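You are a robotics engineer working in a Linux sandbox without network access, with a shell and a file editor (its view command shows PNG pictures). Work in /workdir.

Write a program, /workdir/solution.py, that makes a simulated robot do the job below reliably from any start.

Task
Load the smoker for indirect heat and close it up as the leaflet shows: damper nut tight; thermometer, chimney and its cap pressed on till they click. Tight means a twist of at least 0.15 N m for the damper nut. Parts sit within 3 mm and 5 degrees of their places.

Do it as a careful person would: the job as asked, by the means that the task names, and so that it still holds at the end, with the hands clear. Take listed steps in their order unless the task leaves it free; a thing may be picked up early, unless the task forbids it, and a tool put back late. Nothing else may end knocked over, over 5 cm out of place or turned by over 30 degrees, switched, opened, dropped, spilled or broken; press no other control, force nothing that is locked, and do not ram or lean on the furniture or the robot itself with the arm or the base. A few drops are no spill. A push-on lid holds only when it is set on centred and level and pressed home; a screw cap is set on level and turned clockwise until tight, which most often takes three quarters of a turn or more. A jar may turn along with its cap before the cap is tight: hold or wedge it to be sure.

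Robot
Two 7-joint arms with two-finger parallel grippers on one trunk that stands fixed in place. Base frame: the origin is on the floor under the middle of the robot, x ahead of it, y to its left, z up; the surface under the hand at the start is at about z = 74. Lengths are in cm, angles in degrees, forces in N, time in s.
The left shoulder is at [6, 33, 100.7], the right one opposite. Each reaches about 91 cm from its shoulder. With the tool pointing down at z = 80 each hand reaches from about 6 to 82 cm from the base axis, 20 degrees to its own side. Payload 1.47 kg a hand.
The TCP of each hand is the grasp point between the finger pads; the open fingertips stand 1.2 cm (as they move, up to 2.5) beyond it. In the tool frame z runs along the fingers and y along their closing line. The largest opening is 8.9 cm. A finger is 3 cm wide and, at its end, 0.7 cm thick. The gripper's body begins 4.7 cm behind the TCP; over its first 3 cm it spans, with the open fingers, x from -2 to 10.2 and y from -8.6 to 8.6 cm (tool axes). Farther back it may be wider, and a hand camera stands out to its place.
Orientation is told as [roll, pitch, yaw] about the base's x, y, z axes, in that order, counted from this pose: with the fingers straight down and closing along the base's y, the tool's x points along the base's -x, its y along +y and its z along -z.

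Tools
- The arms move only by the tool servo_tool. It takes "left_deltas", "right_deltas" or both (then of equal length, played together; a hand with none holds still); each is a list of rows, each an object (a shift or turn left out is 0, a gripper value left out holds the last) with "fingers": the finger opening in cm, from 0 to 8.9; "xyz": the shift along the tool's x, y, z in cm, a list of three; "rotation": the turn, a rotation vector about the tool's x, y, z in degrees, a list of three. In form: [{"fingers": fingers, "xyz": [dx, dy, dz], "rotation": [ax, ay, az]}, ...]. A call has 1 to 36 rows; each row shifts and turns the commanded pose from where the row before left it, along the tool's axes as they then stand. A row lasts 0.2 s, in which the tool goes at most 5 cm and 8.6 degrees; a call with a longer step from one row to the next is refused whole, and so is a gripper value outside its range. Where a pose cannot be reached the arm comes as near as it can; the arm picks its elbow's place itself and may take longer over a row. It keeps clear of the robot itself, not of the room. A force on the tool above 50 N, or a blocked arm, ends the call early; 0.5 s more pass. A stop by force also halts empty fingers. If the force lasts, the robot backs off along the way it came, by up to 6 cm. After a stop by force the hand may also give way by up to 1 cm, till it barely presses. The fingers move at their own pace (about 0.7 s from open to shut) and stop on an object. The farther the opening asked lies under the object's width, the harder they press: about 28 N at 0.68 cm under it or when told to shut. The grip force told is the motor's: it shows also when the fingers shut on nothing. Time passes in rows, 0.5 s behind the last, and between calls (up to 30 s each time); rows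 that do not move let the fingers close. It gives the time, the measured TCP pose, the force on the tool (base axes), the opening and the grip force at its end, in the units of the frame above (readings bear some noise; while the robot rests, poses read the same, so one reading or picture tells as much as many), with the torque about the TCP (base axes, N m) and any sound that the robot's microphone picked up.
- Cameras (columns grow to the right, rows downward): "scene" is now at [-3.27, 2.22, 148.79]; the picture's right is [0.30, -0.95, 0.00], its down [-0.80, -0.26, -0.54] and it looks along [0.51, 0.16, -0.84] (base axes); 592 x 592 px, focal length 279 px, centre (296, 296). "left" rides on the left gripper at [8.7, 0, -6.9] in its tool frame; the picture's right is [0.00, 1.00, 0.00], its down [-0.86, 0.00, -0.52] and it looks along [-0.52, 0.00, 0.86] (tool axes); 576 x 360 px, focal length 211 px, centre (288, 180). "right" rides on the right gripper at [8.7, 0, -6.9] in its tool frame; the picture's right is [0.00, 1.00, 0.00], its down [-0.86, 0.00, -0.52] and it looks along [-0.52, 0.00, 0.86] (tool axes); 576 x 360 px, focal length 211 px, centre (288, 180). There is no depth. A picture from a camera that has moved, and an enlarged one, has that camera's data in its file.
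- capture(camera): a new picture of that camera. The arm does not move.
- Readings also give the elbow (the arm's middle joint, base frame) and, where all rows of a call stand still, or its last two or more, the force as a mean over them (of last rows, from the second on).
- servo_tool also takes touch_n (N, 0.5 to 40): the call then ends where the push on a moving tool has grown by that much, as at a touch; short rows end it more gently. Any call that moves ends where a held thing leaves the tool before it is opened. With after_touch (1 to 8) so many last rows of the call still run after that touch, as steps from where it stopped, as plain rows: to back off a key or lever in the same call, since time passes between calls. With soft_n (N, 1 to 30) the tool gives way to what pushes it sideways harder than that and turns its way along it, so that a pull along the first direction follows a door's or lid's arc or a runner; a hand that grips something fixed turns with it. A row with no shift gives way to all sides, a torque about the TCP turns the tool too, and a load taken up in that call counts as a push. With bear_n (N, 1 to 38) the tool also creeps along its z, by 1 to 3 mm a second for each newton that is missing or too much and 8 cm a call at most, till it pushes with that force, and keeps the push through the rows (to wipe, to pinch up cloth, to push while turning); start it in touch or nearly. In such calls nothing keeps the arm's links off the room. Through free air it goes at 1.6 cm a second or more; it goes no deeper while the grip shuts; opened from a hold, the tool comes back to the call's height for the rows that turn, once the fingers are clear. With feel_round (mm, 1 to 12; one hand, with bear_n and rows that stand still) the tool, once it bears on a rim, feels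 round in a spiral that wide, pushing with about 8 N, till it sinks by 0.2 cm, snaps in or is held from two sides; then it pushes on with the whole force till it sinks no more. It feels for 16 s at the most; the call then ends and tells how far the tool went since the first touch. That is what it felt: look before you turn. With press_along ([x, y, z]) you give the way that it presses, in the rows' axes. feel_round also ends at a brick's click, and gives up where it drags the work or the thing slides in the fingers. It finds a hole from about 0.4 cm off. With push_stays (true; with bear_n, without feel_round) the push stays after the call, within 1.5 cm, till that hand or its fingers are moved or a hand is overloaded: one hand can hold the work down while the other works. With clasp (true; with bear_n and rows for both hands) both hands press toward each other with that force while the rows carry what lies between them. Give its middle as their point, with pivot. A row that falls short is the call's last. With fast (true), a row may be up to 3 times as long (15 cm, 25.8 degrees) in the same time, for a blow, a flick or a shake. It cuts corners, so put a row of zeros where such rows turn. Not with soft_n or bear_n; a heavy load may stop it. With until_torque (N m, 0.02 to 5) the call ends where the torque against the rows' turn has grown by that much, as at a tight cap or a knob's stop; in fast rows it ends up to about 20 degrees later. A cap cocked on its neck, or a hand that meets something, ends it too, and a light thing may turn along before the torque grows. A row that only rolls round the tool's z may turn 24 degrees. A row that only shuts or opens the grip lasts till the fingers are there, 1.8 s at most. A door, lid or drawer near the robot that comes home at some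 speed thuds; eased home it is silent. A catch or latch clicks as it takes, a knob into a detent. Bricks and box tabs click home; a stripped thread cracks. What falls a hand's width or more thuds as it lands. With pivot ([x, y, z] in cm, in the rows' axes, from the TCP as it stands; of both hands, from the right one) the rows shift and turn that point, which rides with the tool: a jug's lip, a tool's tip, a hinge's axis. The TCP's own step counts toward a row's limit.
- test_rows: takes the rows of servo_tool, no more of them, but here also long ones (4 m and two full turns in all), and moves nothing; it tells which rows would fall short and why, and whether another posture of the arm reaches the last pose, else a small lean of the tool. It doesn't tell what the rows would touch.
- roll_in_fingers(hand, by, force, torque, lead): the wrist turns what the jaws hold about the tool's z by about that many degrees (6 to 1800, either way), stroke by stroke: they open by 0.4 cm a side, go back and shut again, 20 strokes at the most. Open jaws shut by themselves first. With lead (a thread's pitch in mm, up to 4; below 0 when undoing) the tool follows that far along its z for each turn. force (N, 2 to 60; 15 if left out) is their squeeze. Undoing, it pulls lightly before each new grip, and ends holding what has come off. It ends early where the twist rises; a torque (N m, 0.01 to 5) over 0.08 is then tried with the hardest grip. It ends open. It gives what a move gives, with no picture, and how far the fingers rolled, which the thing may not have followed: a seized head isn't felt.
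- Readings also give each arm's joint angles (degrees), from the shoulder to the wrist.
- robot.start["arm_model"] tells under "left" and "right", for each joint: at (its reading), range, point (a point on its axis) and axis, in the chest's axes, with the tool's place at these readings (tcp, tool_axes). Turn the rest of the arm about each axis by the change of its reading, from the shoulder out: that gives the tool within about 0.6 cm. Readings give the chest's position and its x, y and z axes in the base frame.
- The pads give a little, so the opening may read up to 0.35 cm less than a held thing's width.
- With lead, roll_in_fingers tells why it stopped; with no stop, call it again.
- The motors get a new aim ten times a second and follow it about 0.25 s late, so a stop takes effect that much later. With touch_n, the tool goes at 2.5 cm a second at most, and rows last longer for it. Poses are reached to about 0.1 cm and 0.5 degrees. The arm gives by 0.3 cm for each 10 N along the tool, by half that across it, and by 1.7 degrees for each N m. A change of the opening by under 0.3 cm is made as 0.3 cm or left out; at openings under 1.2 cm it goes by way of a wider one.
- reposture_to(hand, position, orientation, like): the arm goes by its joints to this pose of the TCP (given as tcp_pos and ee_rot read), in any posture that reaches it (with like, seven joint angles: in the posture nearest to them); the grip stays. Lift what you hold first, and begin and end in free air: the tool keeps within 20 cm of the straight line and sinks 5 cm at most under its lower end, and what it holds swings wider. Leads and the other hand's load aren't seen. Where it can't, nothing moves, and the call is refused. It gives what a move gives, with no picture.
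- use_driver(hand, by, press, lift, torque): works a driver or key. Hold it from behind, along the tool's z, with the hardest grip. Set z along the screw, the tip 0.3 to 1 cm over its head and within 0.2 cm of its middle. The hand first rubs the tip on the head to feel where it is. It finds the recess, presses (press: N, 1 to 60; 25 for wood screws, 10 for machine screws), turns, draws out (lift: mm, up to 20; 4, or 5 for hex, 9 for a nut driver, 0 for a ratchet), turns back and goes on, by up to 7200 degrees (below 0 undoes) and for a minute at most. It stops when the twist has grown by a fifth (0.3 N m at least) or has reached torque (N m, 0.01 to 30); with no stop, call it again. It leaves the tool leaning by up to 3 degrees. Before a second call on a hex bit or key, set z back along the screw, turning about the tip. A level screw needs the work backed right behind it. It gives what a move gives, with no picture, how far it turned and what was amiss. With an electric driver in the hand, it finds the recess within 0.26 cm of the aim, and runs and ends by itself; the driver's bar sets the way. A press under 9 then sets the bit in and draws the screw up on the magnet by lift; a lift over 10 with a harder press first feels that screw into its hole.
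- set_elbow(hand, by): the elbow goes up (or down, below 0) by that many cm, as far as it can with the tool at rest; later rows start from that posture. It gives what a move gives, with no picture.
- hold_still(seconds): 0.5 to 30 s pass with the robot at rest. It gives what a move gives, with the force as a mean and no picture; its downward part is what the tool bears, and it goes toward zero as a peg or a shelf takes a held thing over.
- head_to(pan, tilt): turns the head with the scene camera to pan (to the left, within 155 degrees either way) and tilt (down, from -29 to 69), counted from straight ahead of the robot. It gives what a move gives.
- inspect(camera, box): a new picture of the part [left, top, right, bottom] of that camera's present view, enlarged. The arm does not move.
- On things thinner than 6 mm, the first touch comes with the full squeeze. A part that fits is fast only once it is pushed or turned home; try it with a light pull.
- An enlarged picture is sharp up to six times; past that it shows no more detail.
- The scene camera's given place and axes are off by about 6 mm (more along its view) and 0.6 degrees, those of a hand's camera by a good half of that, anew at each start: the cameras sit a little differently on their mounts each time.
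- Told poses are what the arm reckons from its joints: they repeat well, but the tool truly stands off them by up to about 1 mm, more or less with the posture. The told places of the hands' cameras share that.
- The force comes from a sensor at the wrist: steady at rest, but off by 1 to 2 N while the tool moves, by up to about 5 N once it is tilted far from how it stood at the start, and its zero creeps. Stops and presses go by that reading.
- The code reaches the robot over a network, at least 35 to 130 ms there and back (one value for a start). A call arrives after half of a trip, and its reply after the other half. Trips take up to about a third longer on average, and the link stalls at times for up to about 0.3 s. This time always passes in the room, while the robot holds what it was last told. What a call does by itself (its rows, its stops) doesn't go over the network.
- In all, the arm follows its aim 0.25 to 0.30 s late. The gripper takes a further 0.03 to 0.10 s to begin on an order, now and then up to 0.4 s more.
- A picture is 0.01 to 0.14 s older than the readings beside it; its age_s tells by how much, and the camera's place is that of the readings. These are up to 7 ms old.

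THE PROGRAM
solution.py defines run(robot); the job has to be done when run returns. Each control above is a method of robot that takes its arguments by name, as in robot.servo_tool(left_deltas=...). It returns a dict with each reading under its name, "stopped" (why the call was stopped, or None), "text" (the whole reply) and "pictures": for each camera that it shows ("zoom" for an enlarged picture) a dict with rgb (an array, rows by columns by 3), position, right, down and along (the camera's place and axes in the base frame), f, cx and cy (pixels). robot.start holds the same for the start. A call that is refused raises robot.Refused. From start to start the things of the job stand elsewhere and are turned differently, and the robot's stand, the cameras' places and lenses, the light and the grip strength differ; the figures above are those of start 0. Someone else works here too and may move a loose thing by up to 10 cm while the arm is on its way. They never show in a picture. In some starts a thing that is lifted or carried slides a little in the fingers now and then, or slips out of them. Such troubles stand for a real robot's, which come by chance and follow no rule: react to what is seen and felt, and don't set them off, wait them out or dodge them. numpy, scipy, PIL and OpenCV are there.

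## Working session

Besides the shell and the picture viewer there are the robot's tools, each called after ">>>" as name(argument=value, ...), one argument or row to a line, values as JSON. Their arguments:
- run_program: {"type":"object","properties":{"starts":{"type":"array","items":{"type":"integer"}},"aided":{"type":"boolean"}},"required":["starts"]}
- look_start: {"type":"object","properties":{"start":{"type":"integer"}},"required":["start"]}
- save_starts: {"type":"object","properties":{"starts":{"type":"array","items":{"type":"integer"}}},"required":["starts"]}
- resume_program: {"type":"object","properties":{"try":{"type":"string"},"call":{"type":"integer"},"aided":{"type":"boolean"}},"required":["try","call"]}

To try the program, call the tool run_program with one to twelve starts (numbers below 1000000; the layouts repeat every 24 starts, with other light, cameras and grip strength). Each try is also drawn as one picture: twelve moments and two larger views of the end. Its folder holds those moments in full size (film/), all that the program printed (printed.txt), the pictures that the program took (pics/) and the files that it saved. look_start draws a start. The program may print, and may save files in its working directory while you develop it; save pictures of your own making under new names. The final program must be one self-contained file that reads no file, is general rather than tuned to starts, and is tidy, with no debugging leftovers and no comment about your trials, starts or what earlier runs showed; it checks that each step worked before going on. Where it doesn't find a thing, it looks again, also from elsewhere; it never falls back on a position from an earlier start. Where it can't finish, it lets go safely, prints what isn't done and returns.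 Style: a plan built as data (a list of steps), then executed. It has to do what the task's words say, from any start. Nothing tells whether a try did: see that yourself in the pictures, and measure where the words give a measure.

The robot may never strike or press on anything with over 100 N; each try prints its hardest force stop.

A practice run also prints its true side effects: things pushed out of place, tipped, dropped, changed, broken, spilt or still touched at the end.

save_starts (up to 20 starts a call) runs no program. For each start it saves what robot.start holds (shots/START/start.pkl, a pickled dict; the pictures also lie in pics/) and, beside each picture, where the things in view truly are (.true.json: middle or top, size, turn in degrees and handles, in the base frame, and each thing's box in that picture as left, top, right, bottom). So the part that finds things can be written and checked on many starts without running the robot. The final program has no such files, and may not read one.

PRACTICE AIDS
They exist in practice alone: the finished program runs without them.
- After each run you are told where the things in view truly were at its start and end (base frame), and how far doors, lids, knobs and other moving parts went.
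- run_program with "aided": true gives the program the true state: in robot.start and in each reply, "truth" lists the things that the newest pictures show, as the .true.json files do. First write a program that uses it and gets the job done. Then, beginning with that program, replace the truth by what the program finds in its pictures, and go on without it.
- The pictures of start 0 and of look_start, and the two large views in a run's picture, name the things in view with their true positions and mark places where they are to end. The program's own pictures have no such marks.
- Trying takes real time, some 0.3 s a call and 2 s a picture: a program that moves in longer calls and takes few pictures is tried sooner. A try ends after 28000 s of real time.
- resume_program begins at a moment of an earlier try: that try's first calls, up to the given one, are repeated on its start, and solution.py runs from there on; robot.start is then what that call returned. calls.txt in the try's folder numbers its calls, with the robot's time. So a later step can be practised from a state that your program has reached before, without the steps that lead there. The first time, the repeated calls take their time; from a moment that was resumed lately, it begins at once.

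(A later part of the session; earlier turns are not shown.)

```bash
cd /workdir; wc -l src/*.py; cat src/00_head.py src/20_models.py
```

```text
    28 src/00_head.py
   206 src/10_geometry.py
   262 src/20_models.py
   507 src/30_vision.py
   194 src/40_arm.py
   251 src/50_planning.py
   216 src/60_scene.py
   342 src/70_handling.py
   271 src/80_job.py
  2277 total
"""Load the smoker for indirect heat and close it up as its leaflet shows.

The hand cameras survey the bench, and models of the parts are fitted to the edges in their
pictures. PLAN, at the end of this file, lists the steps. Each step looks at its part again, picks
a grip that suits both ends of the way, sets the part in under force control and checks the result.
Lengths are in cm, angles in degrees and forces in N; a pose is a 4 x 4 matrix.
"""
from collections import Counter
from contextlib import contextmanager, suppress
from dataclasses import dataclass
from functools import cached_property, lru_cache
from itertools import cycle, product
from typing import NamedTuple

import cv2
import numpy as np
from scipy.linalg import block_diag
from scipy.ndimage import gaussian_filter1d, maximum_filter1d
from scipy.spatial import ConvexHull
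from scipy.spatial.transform import Rotation

TABLE = 74.0
HANDS = {"left": 1, "right": -1}
BOTH = (1, -1)


class Setback(Exception):
    """An attempt went wrong in a way that a fresh look and another attempt may mend."""
# ------------------------------------------------------------------------------------------ models

DOWN = np.diag([-1.0, 1, -1, 1])     # the tool with its fingers down, closing along y


class Hold(NamedTuple):
    """A family of grips on a part: the pads close on one of the points, along its y unless spun."""
    points: tuple                 # best first
    width: float
    squeeze: float                # the opening asked lies this far under the width
    depths: tuple                 # how far the fingertips pass the point, best first
    pitches: tuple = (0,)         # turns of the tool about the closing line
    rolls: tuple = (0,)           # turns of the tool about its x
    spins: tuple = (0,)           # turns of the grip about the part's z
    slant: float = 0.0            # how the faces that are gripped lean about the tool's x
    sides: tuple = (0,)           # how far beside the middle of the pads the point lies
    squares: bool = True          # whether the pads undo a roll by turning the part to face them
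    price: float = 0.0            # how much worse it is than the part's best hold


@dataclass(eq=False)
class Kind:
    name: str
    shape: Shape
    tone: tuple = (0, 0, 0)       # log brightness, log red/green and log blue/green against the bench
    fold: int = 1                 # how often it looks the same in one turn about z; 0 if it is round
    flips: tuple = (np.eye(4),)   # other turns that leave it looking the same
    ends_differ: bool = False     # whether they matter all the same
    rests: tuple = (np.eye(4),)   # how it may lie on a level surface, upright first
    mistakes: tuple = (np.eye(4),)    # poses that a first search may take for its own
    details: Shape = None         # the features that tell those apart
    hollow: Shape = None          # what stands in the gripper's way, where that is less than the shape
    holds: tuple = ()
    may_drop: float = 0.0         # how far over its place it may be let go if the fingers find no room
    may_tip: float = 0.0          # and by what angle off level
    straddle: float = 0.0         # the opening of the fingertips that touch its top

    @cached_property
    def symmetries(self):
        turns, flips = self.fold or 24, self.flips[:1] if self.ends_differ else self.flips
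        return np.array([flip @ frame(yaw=360 * k / turns) for flip in flips for k in range(turns)])

    @cached_property
    def falls(self):
        """How it may lie on uneven ground or after a fall, but for its yaw."""
        tilts = np.arange(22.5, 91 if len(self.flips) > 1 else 181, 22.5) if self.small else (12, 25, 40)
        spins = range(0, 360 // self.fold, 45) if self.fold else (0,)
        return [lying(self.shape, 0), *(lying(self.shape, tilt, spin) for tilt, spin in product(tilts, spins))]

    @property
    def small(self):
        return self.shape.radius < 4


def lying(shape, tilt, spin=0):
    """The pose of a shape that is spun and tilted and rests on z = 0, with its middle over the origin."""
    pose = turn(y=tilt) @ frame(yaw=spin) @ frame(*-shape.middle)
    return raised(pose, -apply(pose, shape.corners)[:, 2].min())


def upside_down(height, about="y"):
    return frame(z=height) @ turn(**{about: 180})


def vent_holes(x, z):
    return [circle(0.52, z, x + dx, dy, 16) for dx, dy in ((1.6, 0), (-1.6, 0), (0, 1.6), (0, -1.6))]


def firebox_shape():
    lip = walls([(13.5 + out, 9 + out, z)
                 for out, z in ((0.55, 11.3), (0.55, 12.28), (0.35, 12.28), (0.13, 11.75), (0.13, 11.3))])
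    body = walls([(13.5 - t, 9 - t, z) for t in (0, 0.3) for z in (2.6, 11.47)])
    rails = [block(-11, 11, 8.1 * s, 8.7 * s, 9.4, 9.77) for s in BOTH]
    guide = (0.2, 2.9), (0.62, 2.9), (0.62, 9.3), (0.42, 9.3), (0.2, 8.6)
    guides = [np.array([[x * t, y * s, z] for y in (7.4, 8.7) for x, z in guide]) for s in BOTH for t in BOTH]
    floor, ring = block(-13.2, 13.2, -8.7, 8.7, 2.6, 2.9), cylinder(2.4, 6, 6.6, 16.33)
    return Shape(lip + body + rails + guides + [floor, ring], [circle(2.1, 6.6, 16.33)], spacing=0.4)


def lid_shape():
    body = np.vstack([oblong(13.5, 9, 0), oblong(13.5, 9, 1.2), oblong(12.37, 7.85, 6.17)])
    stud, socket = cylinder(0.25, 6.17, 8.3, -7.5, 0, 16), cylinder(0.86, 6.17, 8.17, 6.6, -4.2)
    collar, handle = cylinder(1.55, 6.17, 7.55, 8.8, 4), block(-0.87, 0.87, -4.92, 4.92, 8.8, 10.3)
    marks = vent_holes(-7.5, 6.17) + [circle(0.25, 8.17, 6.6, -4.2, 12), circle(1.3, 7.55, 8.8, 4)]
    return Shape([body, stud, socket, collar, handle], marks)


def basket_shape():
    rim = walls([(5.4 - t, 7.75 - t, z) for t in (0, 0.3) for z in (0, 2.12)])
    dividers = [block(-5.1, 5.1, y - 0.12, y + 0.12, 0, 1.5) for y in (2.48, -2.48)]
    floor, tab = block(-5.3, 5.3, -7.6, 7.6, 0, 0.4), block(-0.12, 0.12, -1.6, 1.6, 1, 5.92)
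    return Shape(rim + dividers + [block(-0.12, 0.12, -7.45, 7.45, 0, 1.5), floor, tab])


def grate_shape():
    bars = [rod((1.42 * k, -8.3, 0.29), (1.42 * k, 8.3, 0.29), 0.12) for k in range(-9, 10)]
    sides = [rod((-13, 8.36 * s, 0.28), (13, 8.36 * s, 0.28), 0.16) for s in BOTH]
    posts = [rod((0, 3.03 * s, 0.3), (0, 3.03 * s, 3), 0.2) for s in BOTH]
    return Shape(bars + sides + posts + [rod((0, -2.4, 3.52), (0, 2.4, 3.52), 0.2)], spacing=0.8)


def cap_shape():
    hat = np.vstack([cylinder(2.4, 1.95, 2.76), circle(0.48, 3.6)])
    return Shape([cylinder(1.55, 0, 0.96), cylinder(1.96, 0.96, 1.17), cylinder(1.24, 1.17, 1.95), hat])


def steps(first, last, step):
    return tuple(sorted(np.arange(first, last + step / 2, step), key=abs))


PIPE_LENGTH = 5.3
SHAPES = {
    "board": Shape([block(-12.2, 12.2, -2.75, 2.75, 0, 0.8), cylinder(0.9, 0.8, 3, 3),
                    *(cylinder(0.24, 0.8, 1.8, x, sides=12) for x in (-2.9, -9.25))]),
    "briquette": Shape([lump(2.12, 2.12, 1.4, 0.69, 0.47)]),
    "meat": Shape([lump(2.85, 6, 2, 0.58, 0.63)]),
    "baffle": Shape([block(-0.14, 0.14, -8, 8, 0, 6.34), block(-1.3, 1.3, -5, 5, 0, 0.3)]),
    "pan": Shape([np.vstack([oblong(5.36, 7.68, 4.17, 1.25), oblong(4.87, 7.25, 0, 1)])]),
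    "grate": grate_shape(),
    "cup": Shape([cylinder(1.96, 0, 4.5), cylinder(2.35, 2.24, 2.66)], [circle(1.8, 4.5)]),
    "damper": Shape([cylinder(2.64, 0, 0.8, sides=12)], vent_holes(0, 0.8) + [circle(0.37, 0.8, sides=12)]),
    "nut": Shape([cylinder(0.75, 0, 0.55), cylinder(1.3, 0.55, 1.6)], [circle(0.3, 1.6, sides=12)]),
    "thermometer": Shape([cylinder(0.22, 0, 2.05, sides=12), cylinder(1.95, 2.05, 2.9), cylinder(2.15, 2.9, 3.1)],
                         [circle(1.89, 3.1)]),
    "pipe": Shape([cylinder(1.95, 0, PIPE_LENGTH)], [circle(1.65, 0), circle(1.65, PIPE_LENGTH)]),
    "cap": cap_shape(),
}
HALF_TURN = (frame(), frame(yaw=180))
LEANS, ANY_PITCH, ANY_SIDE = steps(-30, 30, 10), steps(-165, 180, 15), (0, 0.9, -0.9)

# The bench, with its origin in the middle of its top: the shelf and leaflet over it, and what stands round it.
OVERHANG = [block(21.9, 32.8, -22.4, 22.4, 15.5, 16.9),
            np.vstack([block(22.7, 32.8, -21, 21, 17, 17), block(32, 32.8, -21, 21, 47, 47)])]
BENCH_EDGES = walls([(32.8 + t, 49 + t, 0) for t in (-0.3, 0.6)])
SURROUNDINGS = Kind("surroundings", Shape([
    block(32.8, 60, -120, 120, 0, 90), block(-18, 12, 55.5, 80, 0, 6.5), block(13, 33, 66, 120, 0, 32),
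    block(-33, 13, 77, 120, 0, 16), block(10, 24, -120, -55, 0, 20)], spacing=50))
PILLARS = Kind("pillars of the arms", Shape([cylinder(8, 0, 110, 6, 33 * s, 12) for s in BOTH], spacing=50))

BENCH = Kind("bench", Shape([block(-32.8, 32.8, -49, 49, -3, 0), *OVERHANG], spacing=1.0))
BOARD = Kind("fittings board", SHAPES["board"], (0, 0.25, -0.3), mistakes=HALF_TURN,
             details=Shape([cylinder(0.9, 0.8, 3, 3)]))
FIREBOX = Kind("firebox", firebox_shape(), (-1.2, 0, 0.05), mistakes=HALF_TURN,
               details=Shape([cylinder(2.4, 6, 6.6, 16.33)], [circle(2.1, 6.6, 16.33)]))
BASKET = Kind("charcoal basket", basket_shape(), (0.2, 0, 0.06), fold=2,
              holds=[Hold(((0, 0, 5),), 0.27, 1, (1.5, 1, 0.6), LEANS, spins=(90,))])
BRIQUETTE = Kind("briquette", SHAPES["briquette"], (-1.0, 0, 0.06), fold=4, flips=(frame(), upside_down(2.8)),
                 may_drop=3.4, may_tip=14,
                 holds=[Hold(((0, 0, 1.4),), 4.28, 0.55, (0.9, 0.8, 0.5), LEANS, rolls, squares=False, price=price)
                        for rolls, price in (((0,), 0), (steps(-24, 24, 6), 4))])
STICK = Kind("hickory stick", Shape([block(-1.18, 1.18, -4.48, 4.48, 0, 2.36)]), (-0.05, 0.21, -0.29), fold=2, may_drop=1.6,
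             flips=[frame(z=1.18) @ turn(y=90 * k) @ frame(z=-1.18) for k in range(4)],
             holds=[Hold(tuple((0, y, 1.2) for y in (0, 1.8, -1.8, 3.6, -3.6)), 2.4, 1, (0.7, 0.1, -0.5), LEANS,
                         steps(-40, 40, 10), (90,))])
PAN = Kind("drip pan", SHAPES["pan"], (0.4, 0, 0.08), fold=2,
           hollow=Shape(walls([(5.3 - t, 7.65 - t, z) for t in (0, 0.2) for z in (0, 4.2)])),
           holds=[Hold(((5.22 * s, 0, 3.2),), 0.27, 1, (1.3, 0.8, 0.4), LEANS, spins=(90,), slant=-5 * s) for s in BOTH])
BAFFLE = Kind("heat baffle", SHAPES["baffle"], (-0.1, 0, 0.04), fold=2,
              holds=[Hold(tuple((0, y, 5.4) for y in steps(-4, 4, 2)), 0.27, 1, (1.5, 1, 0.5), LEANS, steps(-12, 12, 6), (90,))])
GRATE = Kind("cooking grate", SHAPES["grate"], (-0.1, 0, 0.02), fold=2,
             mistakes=[frame(1.42 * k) for k in range(-2, 3)], details=Shape(SHAPES["grate"].solids[-3:]),
             holds=[Hold(((0, 0, 3.57),), 0.5, 1, (1.4, 1), LEANS, spins=(90,))])
MEAT = Kind("brisket", SHAPES["meat"], (-0.63, 0.55, -0.03), fold=2, may_drop=0.3,
            holds=[Hold(tuple((0, y, 2) for y in steps(-1, 1, 1)), 5.72, 0.3, (1.4, 1, 0.6), LEANS, steps(-18, 18, 6), (90,),
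                        squares=False)])
LID = Kind("lid", lid_shape(), (-0.75, 0.62, 0.03), mistakes=HALF_TURN,
           holds=[Hold(((0, 0, 9.6),), 1.8, 2, (1.5, 1), LEANS, spins=(90, 270))])
CUP = Kind("grease cup", SHAPES["cup"], (-0.6, 0, 0.03), fold=0, may_drop=1.7,
           holds=[Hold(((0, 0, 3.9),), 3.92, 0.55, (1, 0.7, 0.4, 0), steps(-172.5, 180, 7.5), sides=ANY_SIDE)])
DAMPER = Kind("vent damper", SHAPES["damper"], (-0.2, 0, 0.04), fold=4,
              holds=[Hold(((0, 0, 0.4),), 5.1, 0.6, (0.25, 0.05, -0.15), steps(-40, 40, 10), spins=(15, 45, 75), sides=ANY_SIDE)])
NUT = Kind("damper nut", SHAPES["nut"], (-0.45, 0.2, -0.75), fold=0, rests=(frame(), lying(SHAPES["nut"], 50)),
           holds=[Hold(((0, 0, 1.1),), 2.58, 0.6, (0.65, 0.3, 0), ANY_PITCH, sides=ANY_SIDE)])
THERMOMETER = Kind("thermometer", SHAPES["thermometer"], (0.15, 0, 0.03), fold=0,
                   rests=(frame(), lying(SHAPES["thermometer"], 49)),
                   holds=[Hold(((0, 0, 2.7),), 4.3, 1, (0.9, 0.6, 0.3), ANY_PITCH)])
PIPE = Kind("chimney pipe", SHAPES["pipe"], (-0.25, 0, 0.05), fold=0, flips=(frame(), upside_down(PIPE_LENGTH)),
            rests=(frame(), lying(SHAPES["pipe"], 90)),
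            holds=[Hold(((0, 0, 3.6), (0, 0, 2.7)), 3.9, 1, (1.2, 0.7, 0.35), steps(-172.5, 180, 7.5)),
                   Hold(((0, 0, PIPE_LENGTH / 2),), PIPE_LENGTH, 1, (0.8, 0.2, -0.6), slant=90)])
CAP = Kind("chimney cap", SHAPES["cap"], (-0.86, 0, 0.03), fold=0, rests=(frame(), lying(SHAPES["cap"], 66)),
           holds=[Hold(((0, 0, 2.35),), 4.75, 1, (1, 0.7, 0.4), ANY_PITCH)])


@dataclass(eq=False)
class Thing:
    kind: Kind
    pose: np.ndarray
    support: float = 0.0          # how well its edges showed when it was last fitted
    base: "Thing" = None          # what it has been put in or on
    found: bool = True
    views: tuple = ()             # the best views of it since it last moved
    trace: tuple = None           # its edges as the camera of the hand that holds it has seen them

    @property
    def middle(self):
        return apply(self.pose, self.kind.shape.middle)

    @property
    def stack(self):
        """What it rests on, from the bottom up, and itself."""
        return [*(self.base.stack if self.base else []), self]


def nearest_turn(kind, pose, like):
    """Of the poses in which a part looks the same as in the given one, the nearest to another."""
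    if kind.fold:
        turns = pose @ kind.symmetries
    else:
        turns = np.array([pose @ flip @ frame(yaw=yaw_of(inverse(pose @ flip) @ like)) for flip in kind.flips])
    return turns[np.argmax(np.einsum("nij,ij->n", turns[:, :3, :3], like[:3, :3]))]


# The gripper, in the tool frame.

def fingertip(opening):
    """How far the fingertips stand beyond the TCP."""
    return np.sqrt(5.5 ** 2 - (opening / 2 - 0.86) ** 2) - 2.96


def finger_solids(opening):
    tip, half = fingertip(opening), opening / 2
    swing = np.arcsin((half - 0.9) / 5.5) + np.radians(23)
    knuckle = np.array([3.5 + 5.1 * np.sin(swing), -9.1 + 5.1 * np.cos(swing)])
    disc = circle(0.62, 0, sides=8)[:, :2]
    pad = [(half + y, tip - z) for y, z in ((0, 0), (0.7, 0), (1.4, 1.2), (1.4, 3.9), (0, 4.3))]
    links = [*pad[3:], (half + 2.5, tip - 5), *(disc + (half + 2.6, tip - 6.1)), *(disc + knuckle), (3.5, -9.1)]
    return [np.array([[x * width, y * side, z] for y, z in section for x in BOTH])
            for section, width in ((pad, 1.5), (links, 1.3)) for side in BOTH]


def finger_edges(opening):
    """Points on the outline of the fingers as the hand camera sees it, and the directions there."""
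    tip, half = fingertip(opening), opening / 2
    lines = np.array([((-1, half, tip - 0.2), (1, half, tip - 0.2)), ((-1.37, half, tip - 0.4), (-1.37, half, tip - 3.6)),
                      ((1.36, half + 0.25, tip), (1.36, half + 0.5, tip)),
                      ((1.5, half + 0.78, tip - 0.3), (1.5, half + 0.78, tip - 1.1))])
    start, end = np.concatenate([lines, lines * (1, -1, 1)]).transpose(1, 0, 2)
    return np.linspace(start, end, 8).reshape(-1, 3), np.tile(unit(end - start), (8, 1))


@lru_cache
def finger_points(opening):
    """Points on the fingers, and coarser ones on the rest of the hand."""
    solids = finger_solids(opening)
    return (np.vstack([skin(solid, 0.3) for solid in solids[:2]]),
            np.vstack([skin(solid, 1.0) for solid in solids[2:]] + [HAND_POINTS]))


def hand_points(opening):
    """Coarse points all over the hand."""
    fingers, rest = finger_points(round(opening, 1))
    return np.vstack([fingers[::8], rest])


PALM = np.vstack([block(-2.4, 2.4, -4.2, 4.2, -4.4, -4.4), block(-3.7, 3.7, -5.2, 5.2, -7, -7)])
HAND_SOLIDS = [PALM, block(-3.7, 3.7, -5.2, 5.2, -15.4, -7), block(-5.7, -3.3, -1.8, 1.8, -11.7, -8),
               np.vstack([block(7.4, 10.9, -1.5, 1.5, -9.8, -7.4), block(8.8, 9.9, -1.5, 1.5, -6.4, -6.4),
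                          block(3, 3, -1.5, 1.5, -14, -9)]),
               cylinder(4.7, -30, -15.4, sides=16)]
HAND_POINTS = np.vstack([skin(solid, spacing) for solid, spacing in zip(HAND_SOLIDS, (1, 2, 1.2, 1, 3.5))])
CAMERA_MOUNT = np.array([[0, -0.8557, -0.5174, 8.67], [1, 0, 0, 0], [0, -0.5174, 0.8557, -6.9], [0, 0, 0, 1]])
```

```bash
cd /workdir; cat src/60_scene.py
```

```text
# ------------------------------------------------------------------------------------------- scene

SEEN = 0.3                        # the least support of a thing that is where it is taken to be
SURE = 0.5                        # the support that leaves no doubt about its pose
CLEARLY = 0.2                     # the gain in support from which a thing counts as having moved
SEARCH_ORDER = [[FIREBOX, LID], [BASKET, PAN, GRATE, BOARD, MEAT, STICK], [BAFFLE],
                [BRIQUETTE, CUP, DAMPER, NUT, THERMOMETER, PIPE, CAP]]
FLOORS = {BOARD: 0.8, FIREBOX: 2.9, PAN: 0.15, GRATE: 0.47, LID: 6.2}
PARKED = {name: frame(26, 52 * side, 110, 100 * side) @ DOWN for name, side in HANDS.items()}


class Scene:
    """What stands on the bench, and the arms that move about over it and look at it."""

    def __init__(self, robot, kinds):
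        self.readings = dict(robot.start, clicks=0)
        self.arms = [Arm(robot, name, self.readings) for name in HANDS]
        self.bench = Thing(BENCH, frame(), found=False)
        self.inventory = [self.bench] + [Thing(kind, frame(), found=False) for kind in kinds]
        self.asides = cycle((0, 4, -4, 2, -2))

    @property
    def clicks(self):
        return self.readings["clicks"]

    @property
    def things(self):
        return [thing for thing in self.inventory if all(link.found for link in thing.stack)]

    @property
    def standing(self):
        return [thing for thing in self.things if all(thing is not arm.load for arm in self.arms)]

    def besides(self, thing):
        return [other for other in self.things if other is not thing]

    def relief(self, without=None):
        return Relief([thing for thing in self.standing if thing is not without])

    def relocate(self, thing, pose):
        """Moves a thing in the model, and with it all that rests on it."""
        for other in self.inventory:
            if other.base is thing:
                self.relocate(other, pose @ inverse(thing.pose) @ other.pose)
        thing.pose = pose

    # Getting about.

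    def go(self, arm, pose, opening=None, then=()):
        """Takes an arm to a pose, round and over everything known, once the other arm is out of the way."""
        if pose is not PARKED[arm.name]:
            self.make_way(arm)
        poses = route(arm, self.relief(), arm.pose, pose, min(arm.opening, 9 if opening is None else opening), arm.load_points)
        if poses is None or not arm.can_follow([*poses, *then]):
            raise Setback(f"there is no way for the {arm.name} arm")
        arm.move(*poses, opening=opening)

    def make_way(self, arm):
        for other in self.arms:
            if other is not arm:
                self.park(other)

    def parked(self, arm):
        return gap(arm.pose, PARKED[arm.name])[0] < 3

    def park(self, arm):
        if not self.parked(arm):
            self.go(arm, PARKED[arm.name])
            arm.unwind()

    def hover_over(self, arm, pose, height, opening=None):
        """The highest pose, up to a height over the given one, that suits the arm and is clear of the shelf."""
        poses = np.array([raised(pose, h) for h in [*np.arange(height, HEAD_ROOM, -0.5), HEAD_ROOM]])
        fine = (arm.strain(poses) < 1.05) & (shelf_room(self.bench, poses, hand_points(opening or arm.opening)) > 1.6)
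        return poses[np.argmax(fine) if fine.any() else -1]

    # Looking.

    def survey(self):
        """Looks down on the whole bench, each time from other spots, and finds whatever is not known yet."""
        views, aside = [], next(self.asides)
        for arm, spots in zip(self.arms, ((22, 50), (-28, -2))):
            views += self.overhead(arm, [(41 + aside, y + aside, 95 * arm.side) for y in spots])
        if not self.bench.found:
            for arm in self.arms:
                arm.camera.learn_from_fingers([view for view in views if view.camera is arm.camera])
            self.bench.pose, self.bench.found = find_bench(views), True
        x, y = self.bench.pose[:2, 3]
        for arm, spots in zip(self.arms[::-1], ((-14, -38), (36, 10))):
            views += self.overhead(arm, [(x + 13 - aside, y + spot + aside, 180) for spot in spots])
        fit([self.bench], views)
        self.take_stock(views, (x - 36, y - 60), (x + 34, y + 60))
        fit([thing for thing in self.standing if thing.kind in (FIREBOX, LID, BASKET, PAN, STICK) and not thing.base],
            views, self.things, calibrate=True)
        for thing in self.standing[1:]:
            if not thing.base and thing.views:
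                fit([thing], thing.views, self.things, reach=0.3)

    def overhead(self, arm, spots):
        views = []
        for x, y, heading in spots:
            pose = looking_at(np.array([x, y, TABLE]), 39, heading, 90)
            if self.bench.found:
                self.go(arm, pose, 8.9)
            else:
                arm.move(*sweep_poses(arm, arm.pose, pose), opening=8.9)
            views += [arm.look(), arm.look(block(-18, 18, -18, 18, 0, 0) + (x, y, TABLE))]
        return views

    def look_round(self, point, radius, count, wider=()):
        """Views of what lies within a radius of a point, and within any wider ones, from as many sides as asked."""
        relief, views = self.relief(), []
        poses = np.array([looking_at(point, max(22, 1.8 * radius) + farther, heading, elevation)
                          for farther, heading, elevation in product((0, 8, 18), range(0, 360, 20), (90, 75, 60, 48, 35))])
        eyes, targets = (poses @ CAMERA_MOUNT)[:, :3, 3], point + block(-1.5, 1.5, -1.5, 1.5, 0.5, 0.5)
        screens = [thing for thing in self.standing if length(thing.middle - point) > 2]
        costs = np.array([4 * hidden_by(screens, targets, eye).mean() for eye in eyes])
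        room = shelf_room(self.bench, poses, hand_points(8.9))
        costs += length(eyes - point) / 20 + (tilt_of(poses @ DOWN) / 60) ** 2 + np.interp(room, (1.4, 3), (2, 0))
        costs += angle_between(eyes - point, np.array([0, 0, 1])) > 50
        costs[(relief.hand_lift(poses, 8.9, 2) > -2) | (room < 1.4)] = np.inf
        for _ in range(count + 3):
            totals = np.array([np.where(relief.arm_lift(arm, poses) > 0, np.inf, costs + arm.effort(poses)) for arm in self.arms])
            which, index = np.unravel_index(totals.argmin(), totals.shape)
            if len(views) == count * (1 + len(wider)) or not np.isfinite(totals.min()):
                break
            costs += 3 * np.clip(1 - angle_between(eyes - point, eyes[index] - point) / 40, 0, 1)
            with suppress(Setback):
                self.go(self.arms[which], poses[index], 8.9)
                views += [self.arms[which].look(point + r * np.vstack([np.eye(3), -np.eye(3)])) for r in (radius, *wider)]
        if not views:
            raise Setback("there is nowhere to look from")
        return views

    def shows(self, views, thing):
        """Whether the views take in enough of a thing's place to tell if it is there."""
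        spans = [span.sum() for _, _, span in visible_edges(thing, views, self.things).values()]
        return max(spans, default=0) > 2.5 * thing.kind.shape.radius

    def refit(self, thing, views, spread=ON_TABLE, reach=0.7, gain=0.0):
        """Improves a thing's pose by new views. Tells whether they show it within about reach of where it was.

        Its earlier views go on counting unless the new ones clearly show it elsewhere.
        It stays as it is unless its support grows by the gain.
        """
        others, trial = self.besides(thing), Thing(thing.kind, thing.pose)
        before = support_of(trial, visible_edges(trial, views, others))
        fit([trial], views, others, spread, reach)
        thing.support = trial.support
        if trial.support < SEEN:
            return False
        if thing.views and (trial.support < before + CLEARLY or length(trial.middle - thing.middle) < 0.3):
            views, trial.pose = best_views([*thing.views, *views], thing.middle, 6), thing.pose
            fit([trial], views, others, spread, 0.3)
        thing.views = views
        if not gain or thing.support > before + gain:
            self.relocate(thing, trial.pose)
        return True

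    def take_stock(self, views, low, high, floors=()):
        """Forgets loose things that the views no longer show, and searches them for the missing ones."""
        for thing in self.standing[1:]:
            near = best_views(views, thing.middle, 4)
            if not thing.base and sum(self.shows([view], thing) for view in near) >= 2:
                thing.found = self.refit(thing, near)
        for kinds, least in product(SEARCH_ORDER, (0.55, 0.43, 0.33)):
            missing = [thing for thing in self.inventory if not thing.found and thing.kind in kinds]
            if missing:
                boards = [(t, TABLE + FLOORS[BOARD]) for t in self.things if t.kind is BOARD and BRIQUETTE in kinds]
                for find in search([thing.kind for thing in missing], views, self.things, low, high,
                                   [(self.bench, TABLE), *boards, *floors], least):
                    thing = next(thing for thing in missing if thing.kind is find.kind and not thing.found)
                    self.relocate(thing, find.pose)
                    thing.found, thing.support, thing.views = True, find.support, best_views(views, find.middle, 5)

    def floors_near(self, point, within):
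        """The level surfaces near a point, as (the thing each belongs to, height)."""
        return [(thing, thing.pose[2, 3] + FLOORS[thing.kind]) for thing in self.standing
                if thing.kind in FLOORS and length((thing.middle - point)[:2]) < thing.kind.shape.radius + within]

    def examine(self, thing):
        """Finds out from close by, and from several sides, just how a thing lies."""
        small, middle = thing.kind.small, thing.middle
        views = self.look_round(middle, thing.kind.shape.radius + 3 * small, 2 + small)
        if small:
            heights = [TABLE] + [height for _, height in self.floors_near(middle, 2)]
            pose_freely(thing, views, self.besides(thing), heights)
            thing.views = views
        else:
            self.refit(thing, views)
        if thing.support < (SEEN if thing.base else SURE):
            self.look_for(thing.stack[0])
            if thing not in self.things or length(thing.middle - middle) > 1:
                raise Setback(f"the {thing.kind.name} is not where it was")

    def look_for(self, thing):
        """Searches round the place of a thing that is no longer there. Returns the views."""
        near, radius = thing.middle, 13 + thing.kind.shape.radius
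        thing.found, thing.base = False, None
        floors = [floor for floor in self.floors_near(near, 12) if floor[0].kind is not BOARD]
        views = self.look_round(np.array([*near[:2], TABLE + 3]), radius, 3)
        self.take_stock(views, near[:2] - radius - 8, near[:2] + radius + 8, floors)
        return views

    def find(self, candidates):
        """Those of the things whose place is known, after surveying the bench afresh if there are none."""
        self.survey_until(lambda: set(candidates) & set(self.things))
        found = [thing for thing in candidates if thing in self.things]
        if not found:
            raise Setback(f"the {candidates[0].kind.name} is nowhere to be seen")
        return found

    def survey_until(self, content):
        for _ in range(2):
            if not content():
                self.survey()
```

```bash
cd /workdir; cat src/70_handling.py
```

```text
# ---------------------------------------------------------------------------------------- handling

IN_HAND, SLID = (0.4, 0.05, 0.5, 1, 8, 1), (1, 0.2, 1, 4, 25, 4)
IN_PLACE = (0.4, 0.4, 0.001, 0.01, 0.01, 4)
NUDGES = [(0, 0), (0, 0.14), (0, -0.14), (0.22, 0), (-0.22, 0), (0, 0.28), (0, -0.28),
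          *product((0.25, -0.25), (0.2, -0.2)), (0, 0.07), (0, -0.07)]


class OutOfReach(Setback):
    """Neither hand has a way to a part."""


class Handler:
    """Takes the things of a scene from place to place."""

    def __init__(self, scene):
        self.scene = scene

    # Planning.

    def options(self, parts, goals, max_tilt):
        scene = self.scene
        found = [way for part in parts for way in transfers(scene.arms, part, goals, scene.things, max_tilt)]
        return sorted(found, key=lambda transfer: transfer.cost + 0.3 * scene.parked(transfer.arm))

    def choose(self, parts, goals, max_tilt):
        """The best transfer of one of the parts to one of the goals that an arm can follow, or None."""
        scene, refused = self.scene, []
        for transfer in self.options(parts, goals, max_tilt):
            arm, part = transfer.arm, transfer.part
            pick, place = transfer.origin @ transfer.grip, raised(transfer.goal @ transfer.carry, transfer.drop)
            if any(arm is other and max(gap(pick, a)[1], gap(place, b)[1]) < 14 for other, a, b in refused):
                continue
            scene.make_way(arm)
            above_pick, above_place = (scene.hover_over(arm, pose, 7, transfer.opening) for pose in (pick, place))
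            there = route(arm, scene.relief(), arm.pose, above_pick, min(arm.opening, transfer.opening))
            onward = there and route(arm, scene.relief(part), above_pick, above_place, transfer.hold.width,
                                     apply(inverse(transfer.carry), part.kind.shape.surface))
            if onward and arm.can_follow([*there, pick]) and arm.can_follow([*there, *onward, place]):
                return transfer
            refused.append((arm, pick, place))
            if len(refused) == 20:
                break
        return None

    def free_spots(self, part):
        """Free places on the bench that lie well apart, those in easy reach of both arms first."""
        bench, relief = self.scene.bench, self.scene.relief(part)
        radius = length((part.kind.shape.corners - part.kind.shape.middle)[:, :2]).max()
        spots = np.array([bench.pose @ frame(x, y) for x, y in product(range(-30, 18, 2), range(-46, 47, 2))
                          if abs(x) + radius < 29 and abs(y) + radius < 45])
        room = np.vstack([circle(r, 0.1) for r in np.arange(0.5, radius + 2)])
        spots = spots[relief.lift(spots, room, 1) <= 0]
        costs = length(spots[:, :2, 3] - (40, 0)) + 3 * relief.lift(spots, circle(radius + 5, 0), 2)
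        chosen = []
        for spot in spots[np.argsort(costs)]:
            if all(gap(spot, other)[0] > 9 for other in chosen):
                chosen.append(spot)
        return chosen

    def stage(self, part, suits=lambda trial: True):
        """Moves a part to a free place, to lie there in a way that suits. Tells whether there was a way."""
        kind = part.kind
        for spot, rest in product(self.free_spots(part)[:6], kind.rests):
            yaws = (0,) if kind.fold == 0 and not tilt_of(rest) else range(0, 360 // (kind.fold or 1), 45)
            poses = [spot @ frame(yaw=yaw) @ rest for yaw in yaws]
            if self.options([part], poses, MAX_TILT):
                poses = [pose for pose in poses if suits(Thing(kind, pose))]
                transfer = poses and self.choose([part], poses, MAX_TILT)
                if transfer:
                    with self.holding(transfer):
                        self.set_aside(transfer)
                    return True
        return False

    # Carrying.

    @contextmanager
    def holding(self, transfer):
        """Picks the part up. After a setback it is put back, or looked for if it has left the fingers."""
        arm, part = transfer.arm, transfer.part
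        try:
            self.pick(transfer)
            yield
        except Setback:
            if arm.load and arm.grips():
                with suppress(Setback):
                    arm.move(self.scene.hover_over(arm, arm.pose, max(transfer.goal[2, 3] + 8 - part.pose[2, 3], 3)), step=1.5)
                    self.set_aside(transfer._replace(goal=transfer.origin, drop=0), insist=True)
            if arm.load:
                self.lay_down(arm)
                self.scene.look_for(part)
            raise

    def pick(self, transfer):
        scene, arm, part, hold = self.scene, transfer.arm, transfer.part, transfer.hold
        scene.go(arm, scene.hover_over(arm, part.pose @ transfer.grip, 7, transfer.opening), transfer.opening)
        for height in (HEAD_ROOM, 0):
            if not scene.refit(part, [arm.look_at(part)], reach=0.6):
                self.back_off(arm, part, "is not where it was")
            scene.relocate(part, nearest_turn(part.kind, part.pose, transfer.origin))
            target = raised(part.pose @ transfer.grip, height)
            arm.align(raised(target, arm.pose[2, 3] - target[2, 3]), 0.12)
            if arm.feel_to(target, 4) > 0.3:
                self.back_off(arm, part, "is hemmed in")
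        arm.align(target, 0.12)
        arm.set_fingers(hold.width - hold.squeeze)
        if not arm.grips() or abs(arm.opening - hold.width) > 0.4:
            arm.set_fingers(transfer.opening)
            self.back_off(arm, part, "was not gripped as it should be")
        slack = (inverse(arm.pose) @ part.pose - inverse(transfer.grip))[:3, 3]
        arm.take(part, frame(slack[0], 0, slack[2]) @ inverse(transfer.carry))
        if np.allclose(transfer.grip, transfer.carry):
            part.trace = trace_of(part, arm.look_at(part), scene.things)
        arm.move(raised(arm.pose, 1), step=0.5)
        arm.move(scene.hover_over(arm, raised(arm.pose, -1), 4), step=1.5)
        self.check_load(arm, arm.look_at(part))

    def back_off(self, arm, part, reason):
        arm.move(self.scene.hover_over(arm, arm.pose, 4), step=2)
        self.scene.look_for(part)
        raise Setback(f"the {part.kind.name} {reason}")

    def check_load(self, arm, view):
        """Finds out whether the part has slid in the fingers, and how far."""
        part, others = arm.load, self.scene.besides(arm.load)
        outline = apply(part.pose, part.kind.shape.outline(apply(inverse(part.pose), view.eye))[0])
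        if part.kind.small and hidden_by(others, outline, view.eye).any():
            return
        before = support_of(part, visible_edges(part, [view], others))
        for trace, spread, reach in ((part.trace, IN_HAND, 0.9), (None, SLID, 1.8)):
            trial = Thing(part.kind, part.pose, trace=trace)
            fit([trial], [view], others, spread, reach, view.tool[:3, :3])
            if trial.support > max(before + CLEARLY, SURE):
                arm.take(part, inverse(view.tool) @ nearest_turn(part.kind, trial.pose, part.pose))
            if max(trial.support, before) > SURE:
                break
        part.trace = trace_of(part, view, others)

    def let_go(self, arm):
        if arm.load:
            arm.release()
        arm.set_fingers(release_opening(arm.opening))
        arm.move(raised(arm.pose, 2), step=0.7)
        arm.move(self.scene.hover_over(arm, raised(arm.pose, -2), 8), step=2)

    def lay_down(self, arm):
        """Lowers what is still in the fingers onto whatever lies below, and lets go."""
        if arm.grips():
            with suppress(Lost):
                arm.feel_to(raised(arm.pose, TABLE - apply(arm.pose, arm.load_points)[:, 2].min()), 3)
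        self.let_go(arm)

    def set_aside(self, transfer, insist=False):
        """Sets the part in hand down at the transfer's goal, as a loose thing."""
        arm, part = transfer.arm, transfer.part
        landing = Landing(self, transfer, self.scene.bench, Fit(), insist)
        landing.bring()
        if not landing.lower(landing.drop or -0.5) and landing.height > landing.drop + 1.5 and not insist:
            raise Setback(f"something is in the way of the {part.kind.name}")
        self.let_go(arm)
        part.pose = nearest_turn(part.kind, transfer.goal, part.pose) if part.kind.fold else transfer.goal
        if not self.scene.refit(part, [arm.look_at(part)]):
            self.scene.look_for(part)

    # Working on a part where it is.

    def reach(self, part, grips, costs, opening, price=lambda arm, poses: 0):
        """Brings an arm to just over the handiest of some tool poses in a part's frame."""
        scene = self.scene
        poses = (part.pose @ part.kind.symmetries[None] @ grips[:, None]).reshape(-1, 4, 4)
        totals, drops = Site(scene.arms, scene.things, part, poses[0, :3, 3]).place_costs(poses, opening, MAX_TILT)
        totals += [np.repeat(costs, len(part.kind.symmetries)) + price(arm, poses) + 0.3 * arm.effort(poses).clip(0, 4)
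                   for arm in scene.arms]
        totals[:, drops > 0] = np.inf
        for which, index in zip(*np.unravel_index(np.argsort(totals, axis=None)[:12], totals.shape)):
            arm, pose = scene.arms[which], poses[index]
            with suppress(Setback):
                if np.isfinite(totals[which, index]):
                    scene.go(arm, scene.hover_over(arm, pose, 6, opening + 0.1), opening, then=[pose])
                    arm.move(raised(pose, 1.8), step=2)
                    arm.align(raised(pose, 1.8))
                    return arm, pose
        raise OutOfReach(f"no hand can get at the {part.kind.name}")

    def grip_in_place(self, part, hold, price=lambda arm, poses: 0):
        grips, _, costs = grips_of(hold)
        arm, pose = self.reach(part, grips, costs, hold.width + 1.2, price)
        if arm.feel_to(pose, 4) > 0.3:
            self.let_go(arm)
            raise Setback(f"the fingers do not get round the {part.kind.name}")
        arm.set_fingers(hold.width - hold.squeeze)
        if not arm.grips():
            self.let_go(arm)
            raise Setback(f"the fingers missed the {part.kind.name}")
        return arm

    @contextmanager
    def touching(self, part, opening):
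        """Sets the fingertips on top of a part."""
        arm, pose = self.reach(part, *touches_of(part.kind, opening), opening)
        try:
            if arm.feel_to(raised(pose, -1), 2.5, 0.2) < 0.2:
                raise Setback(f"the fingertips missed the {part.kind.name}")
            yield arm
        finally:
            arm.rise(1.2)
            arm.move(self.scene.hover_over(arm, arm.pose, 5), step=2)

    def drag(self, part, goal):
        """Slides a part a little way with the fingertips on its top. Returns the arm that did it."""
        motion = slide(part.pose, goal, part.kind.shape.middle)
        lag = frame(*0.07 * unit(apply(motion, part.middle) - part.middle))
        for opening in (2.5, 0) if abs(yaw_of(motion)) > 3 else (0,):
            with suppress(OutOfReach), self.touching(part, opening) as arm:
                arm.rub_to(lag @ motion @ arm.pose, 3)
                self.scene.relocate(part, goal)
                return arm
        raise OutOfReach(f"no fingertip can get at the {part.kind.name}")

    def shove(self, part, hold, motion):
        """Grips a part where it stands and slides it, with all that is in it."""
        arm = self.grip_in_place(part, hold)
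        start = arm.pose
        try:
            for _ in range(2):
                if gap(arm.pose, motion @ start)[0] > 0.1:
                    arm.servo(rows_through(arm.pose, pace(arm.pose, [motion @ start], 0.3, 1)) + [{}])
            self.scene.relocate(part, slide(start, arm.pose, (0, 0, 0)) @ part.pose)
        finally:
            part.views = ()
            self.let_go(arm)
        self.scene.examine(part)

    def draw_firebox(self, box, by):
        """Draws the firebox by its rim, the freest way that leads toward the robot. Tells whether there was one."""
        scene = self.scene
        relief = Relief([thing for thing in scene.things if box not in thing.stack])
        shifts = [frame(share * by * np.cos(a), share * by * np.sin(a))
                  for share in (1, 0.85, 0.7, 0.5) for a in np.radians([180, 160, 200, 140, 220])]
        free = [shift for shift in shifts if relief.lift((shift @ box.pose)[None], box.kind.shape.surface, 0.5)[0] <= 0]
        if not free:
            return False
        rims = [Hold(((*point, 12.28),), 0.85, 1, (1.5,), spins=(spin, spin + 180))
                for point, spin in (((13.62, 0), 90), ((-13.62, 0), 90), ((0, 9.12), 0), ((0, -9.12), 0))]
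        self.shove(box, min(rims, key=lambda rim: apply(box.pose, rim.points[0])[0]), min(free, key=lambda shift: shift[0, 3]))
        return True


class Fit(NamedTuple):
    """How a part goes into its place."""
    entry: float = 0              # the height over its place from which it has to fit in
    pin: bool = False             # whether it goes onto a pin or into a hole
    max_tilt: float = 35          # of the tool
    detour: tuple = (0, 0)        # how far aside it comes down to its entry
    slack: float = 0.3            # the height over its place under which nothing else can stop it


class Landing:
    """A carried part's way to its place."""

    def __init__(self, handler, transfer, base, fit, insist=False):
        self.handler, self.transfer, self.base, self.fit, self.insist = handler, transfer, base, fit, insist
        self.scene, self.arm, self.part, self.drop = handler.scene, transfer.arm, transfer.part, transfer.drop
        self.seat, self.planned = inverse(base.pose) @ transfer.goal, inverse(transfer.carry)

    def tool(self, height=0.0, aside=(0, 0)):
        """The tool's pose when the part is at a height over its place, and aside from it along the base's axes."""
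        goal = self.base.pose @ frame(*aside) @ self.seat
        if self.part.kind.fold == 0:
            goal = nearest_turn(self.part.kind, goal, goal @ self.transfer.carry @ self.arm.load_pose)
        return raised(goal @ inverse(self.arm.load_pose), height)

    @property
    def height(self):
        """How high the part is over its place."""
        return self.arm.pose[2, 3] - self.tool()[2, 3]

    def allow_for_slide(self):
        """Makes sure that the hand still has room at the place after the part has slid in it."""
        distance, angle = gap(self.planned, self.arm.load_pose)
        if distance > 0.25 or angle > 3:
            site = Site([self.arm], self.scene.things, self.part, self.tool()[:3, 3])
            costs, drops = site.place_costs(self.tool()[None], self.transfer.hold.width, self.fit.max_tilt + 20)
            if np.isfinite(costs.min()):
                self.drop, self.planned = drops[0], self.arm.load_pose
            elif self.insist:
                self.arm.take(self.part, inverse(self.transfer.carry))
            else:
                raise Setback(f"the {self.part.kind.name} has slid too far in the fingers")

    def bring(self):
        """Carries the part to just over its place."""
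        scene, arm, detour = self.scene, self.arm, self.fit.detour
        self.allow_for_slide()
        lowest = self.tool(self.drop, detour)
        above = scene.hover_over(arm, lowest, max(scene.relief().lift(lowest[None], arm.load_points, 1)[0] + 1.5, 5))
        scene.go(arm, above)
        self.sight()
        arm.align(self.tool(self.height, detour))

    def sight(self):
        """Looks at the part in hand and at what it goes onto, in one view."""
        scene, part = self.scene, self.part
        near = np.vstack([apply(part.pose, part.kind.shape.hull), part.middle + block(-6, 6, -6, 6, -5, -5)])
        view = self.arm.look(near if part.kind.small else None)
        self.handler.check_load(self.arm, view)
        self.allow_for_slide()
        shown = [thing for thing in self.base.stack if thing is not scene.bench and scene.shows([view], thing)]
        if shown and max(support_of(thing, visible_edges(thing, [view], scene.things)) for thing in shown) < 0.12:
            raise Setback(f"the {self.base.kind.name} is not where it was")

    def lower(self, height, aside=(0, 0), step=0.16):
        """Lowers the part to a height over its place, or till it touches. Tells whether it got there."""
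        self.arm.align(self.tool(self.height, aside))
        if self.height > height:
            self.arm.feel_to(self.tool(height, aside), 3, step)
        return self.height < (height + 0.3 if height > 0 else self.fit.slack)

    def land(self):
        """Brings the part down till it rests. Where it catches on an edge, the way in is felt for."""
        arm, entry = self.arm, self.fit.entry
        self.bring()
        last_look = max(entry + 0.7, self.drop)
        if self.height > last_look + 1 and self.lower(last_look, self.fit.detour, 0.4):
            self.sight()
        for nudge in [(0, 0)] * 3 if self.fit.pin else NUDGES:
            if self.lower(self.drop or -0.3, nudge):
                return
            if self.height > max(entry, self.drop) + 0.9:
                break
            if (self.fit.pin or self.height < entry - 1) and self.feel_in():
                return
            arm.move(raised(arm.pose, max(entry + 0.7 - self.height, 0) if self.fit.pin else 0.6), step=0.6)
            self.sight()
        raise Setback(f"the {self.part.kind.name} does not go down")

    def feel_in(self):
        self.arm.bear_down(6, feel_round=4)
        if self.height < self.fit.entry - 0.3:
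            self.arm.feel_to(raised(self.arm.pose, min((self.drop or -0.3) - self.height, -0.1)), 3, 0.16)
        return self.height < self.drop + self.fit.slack
```

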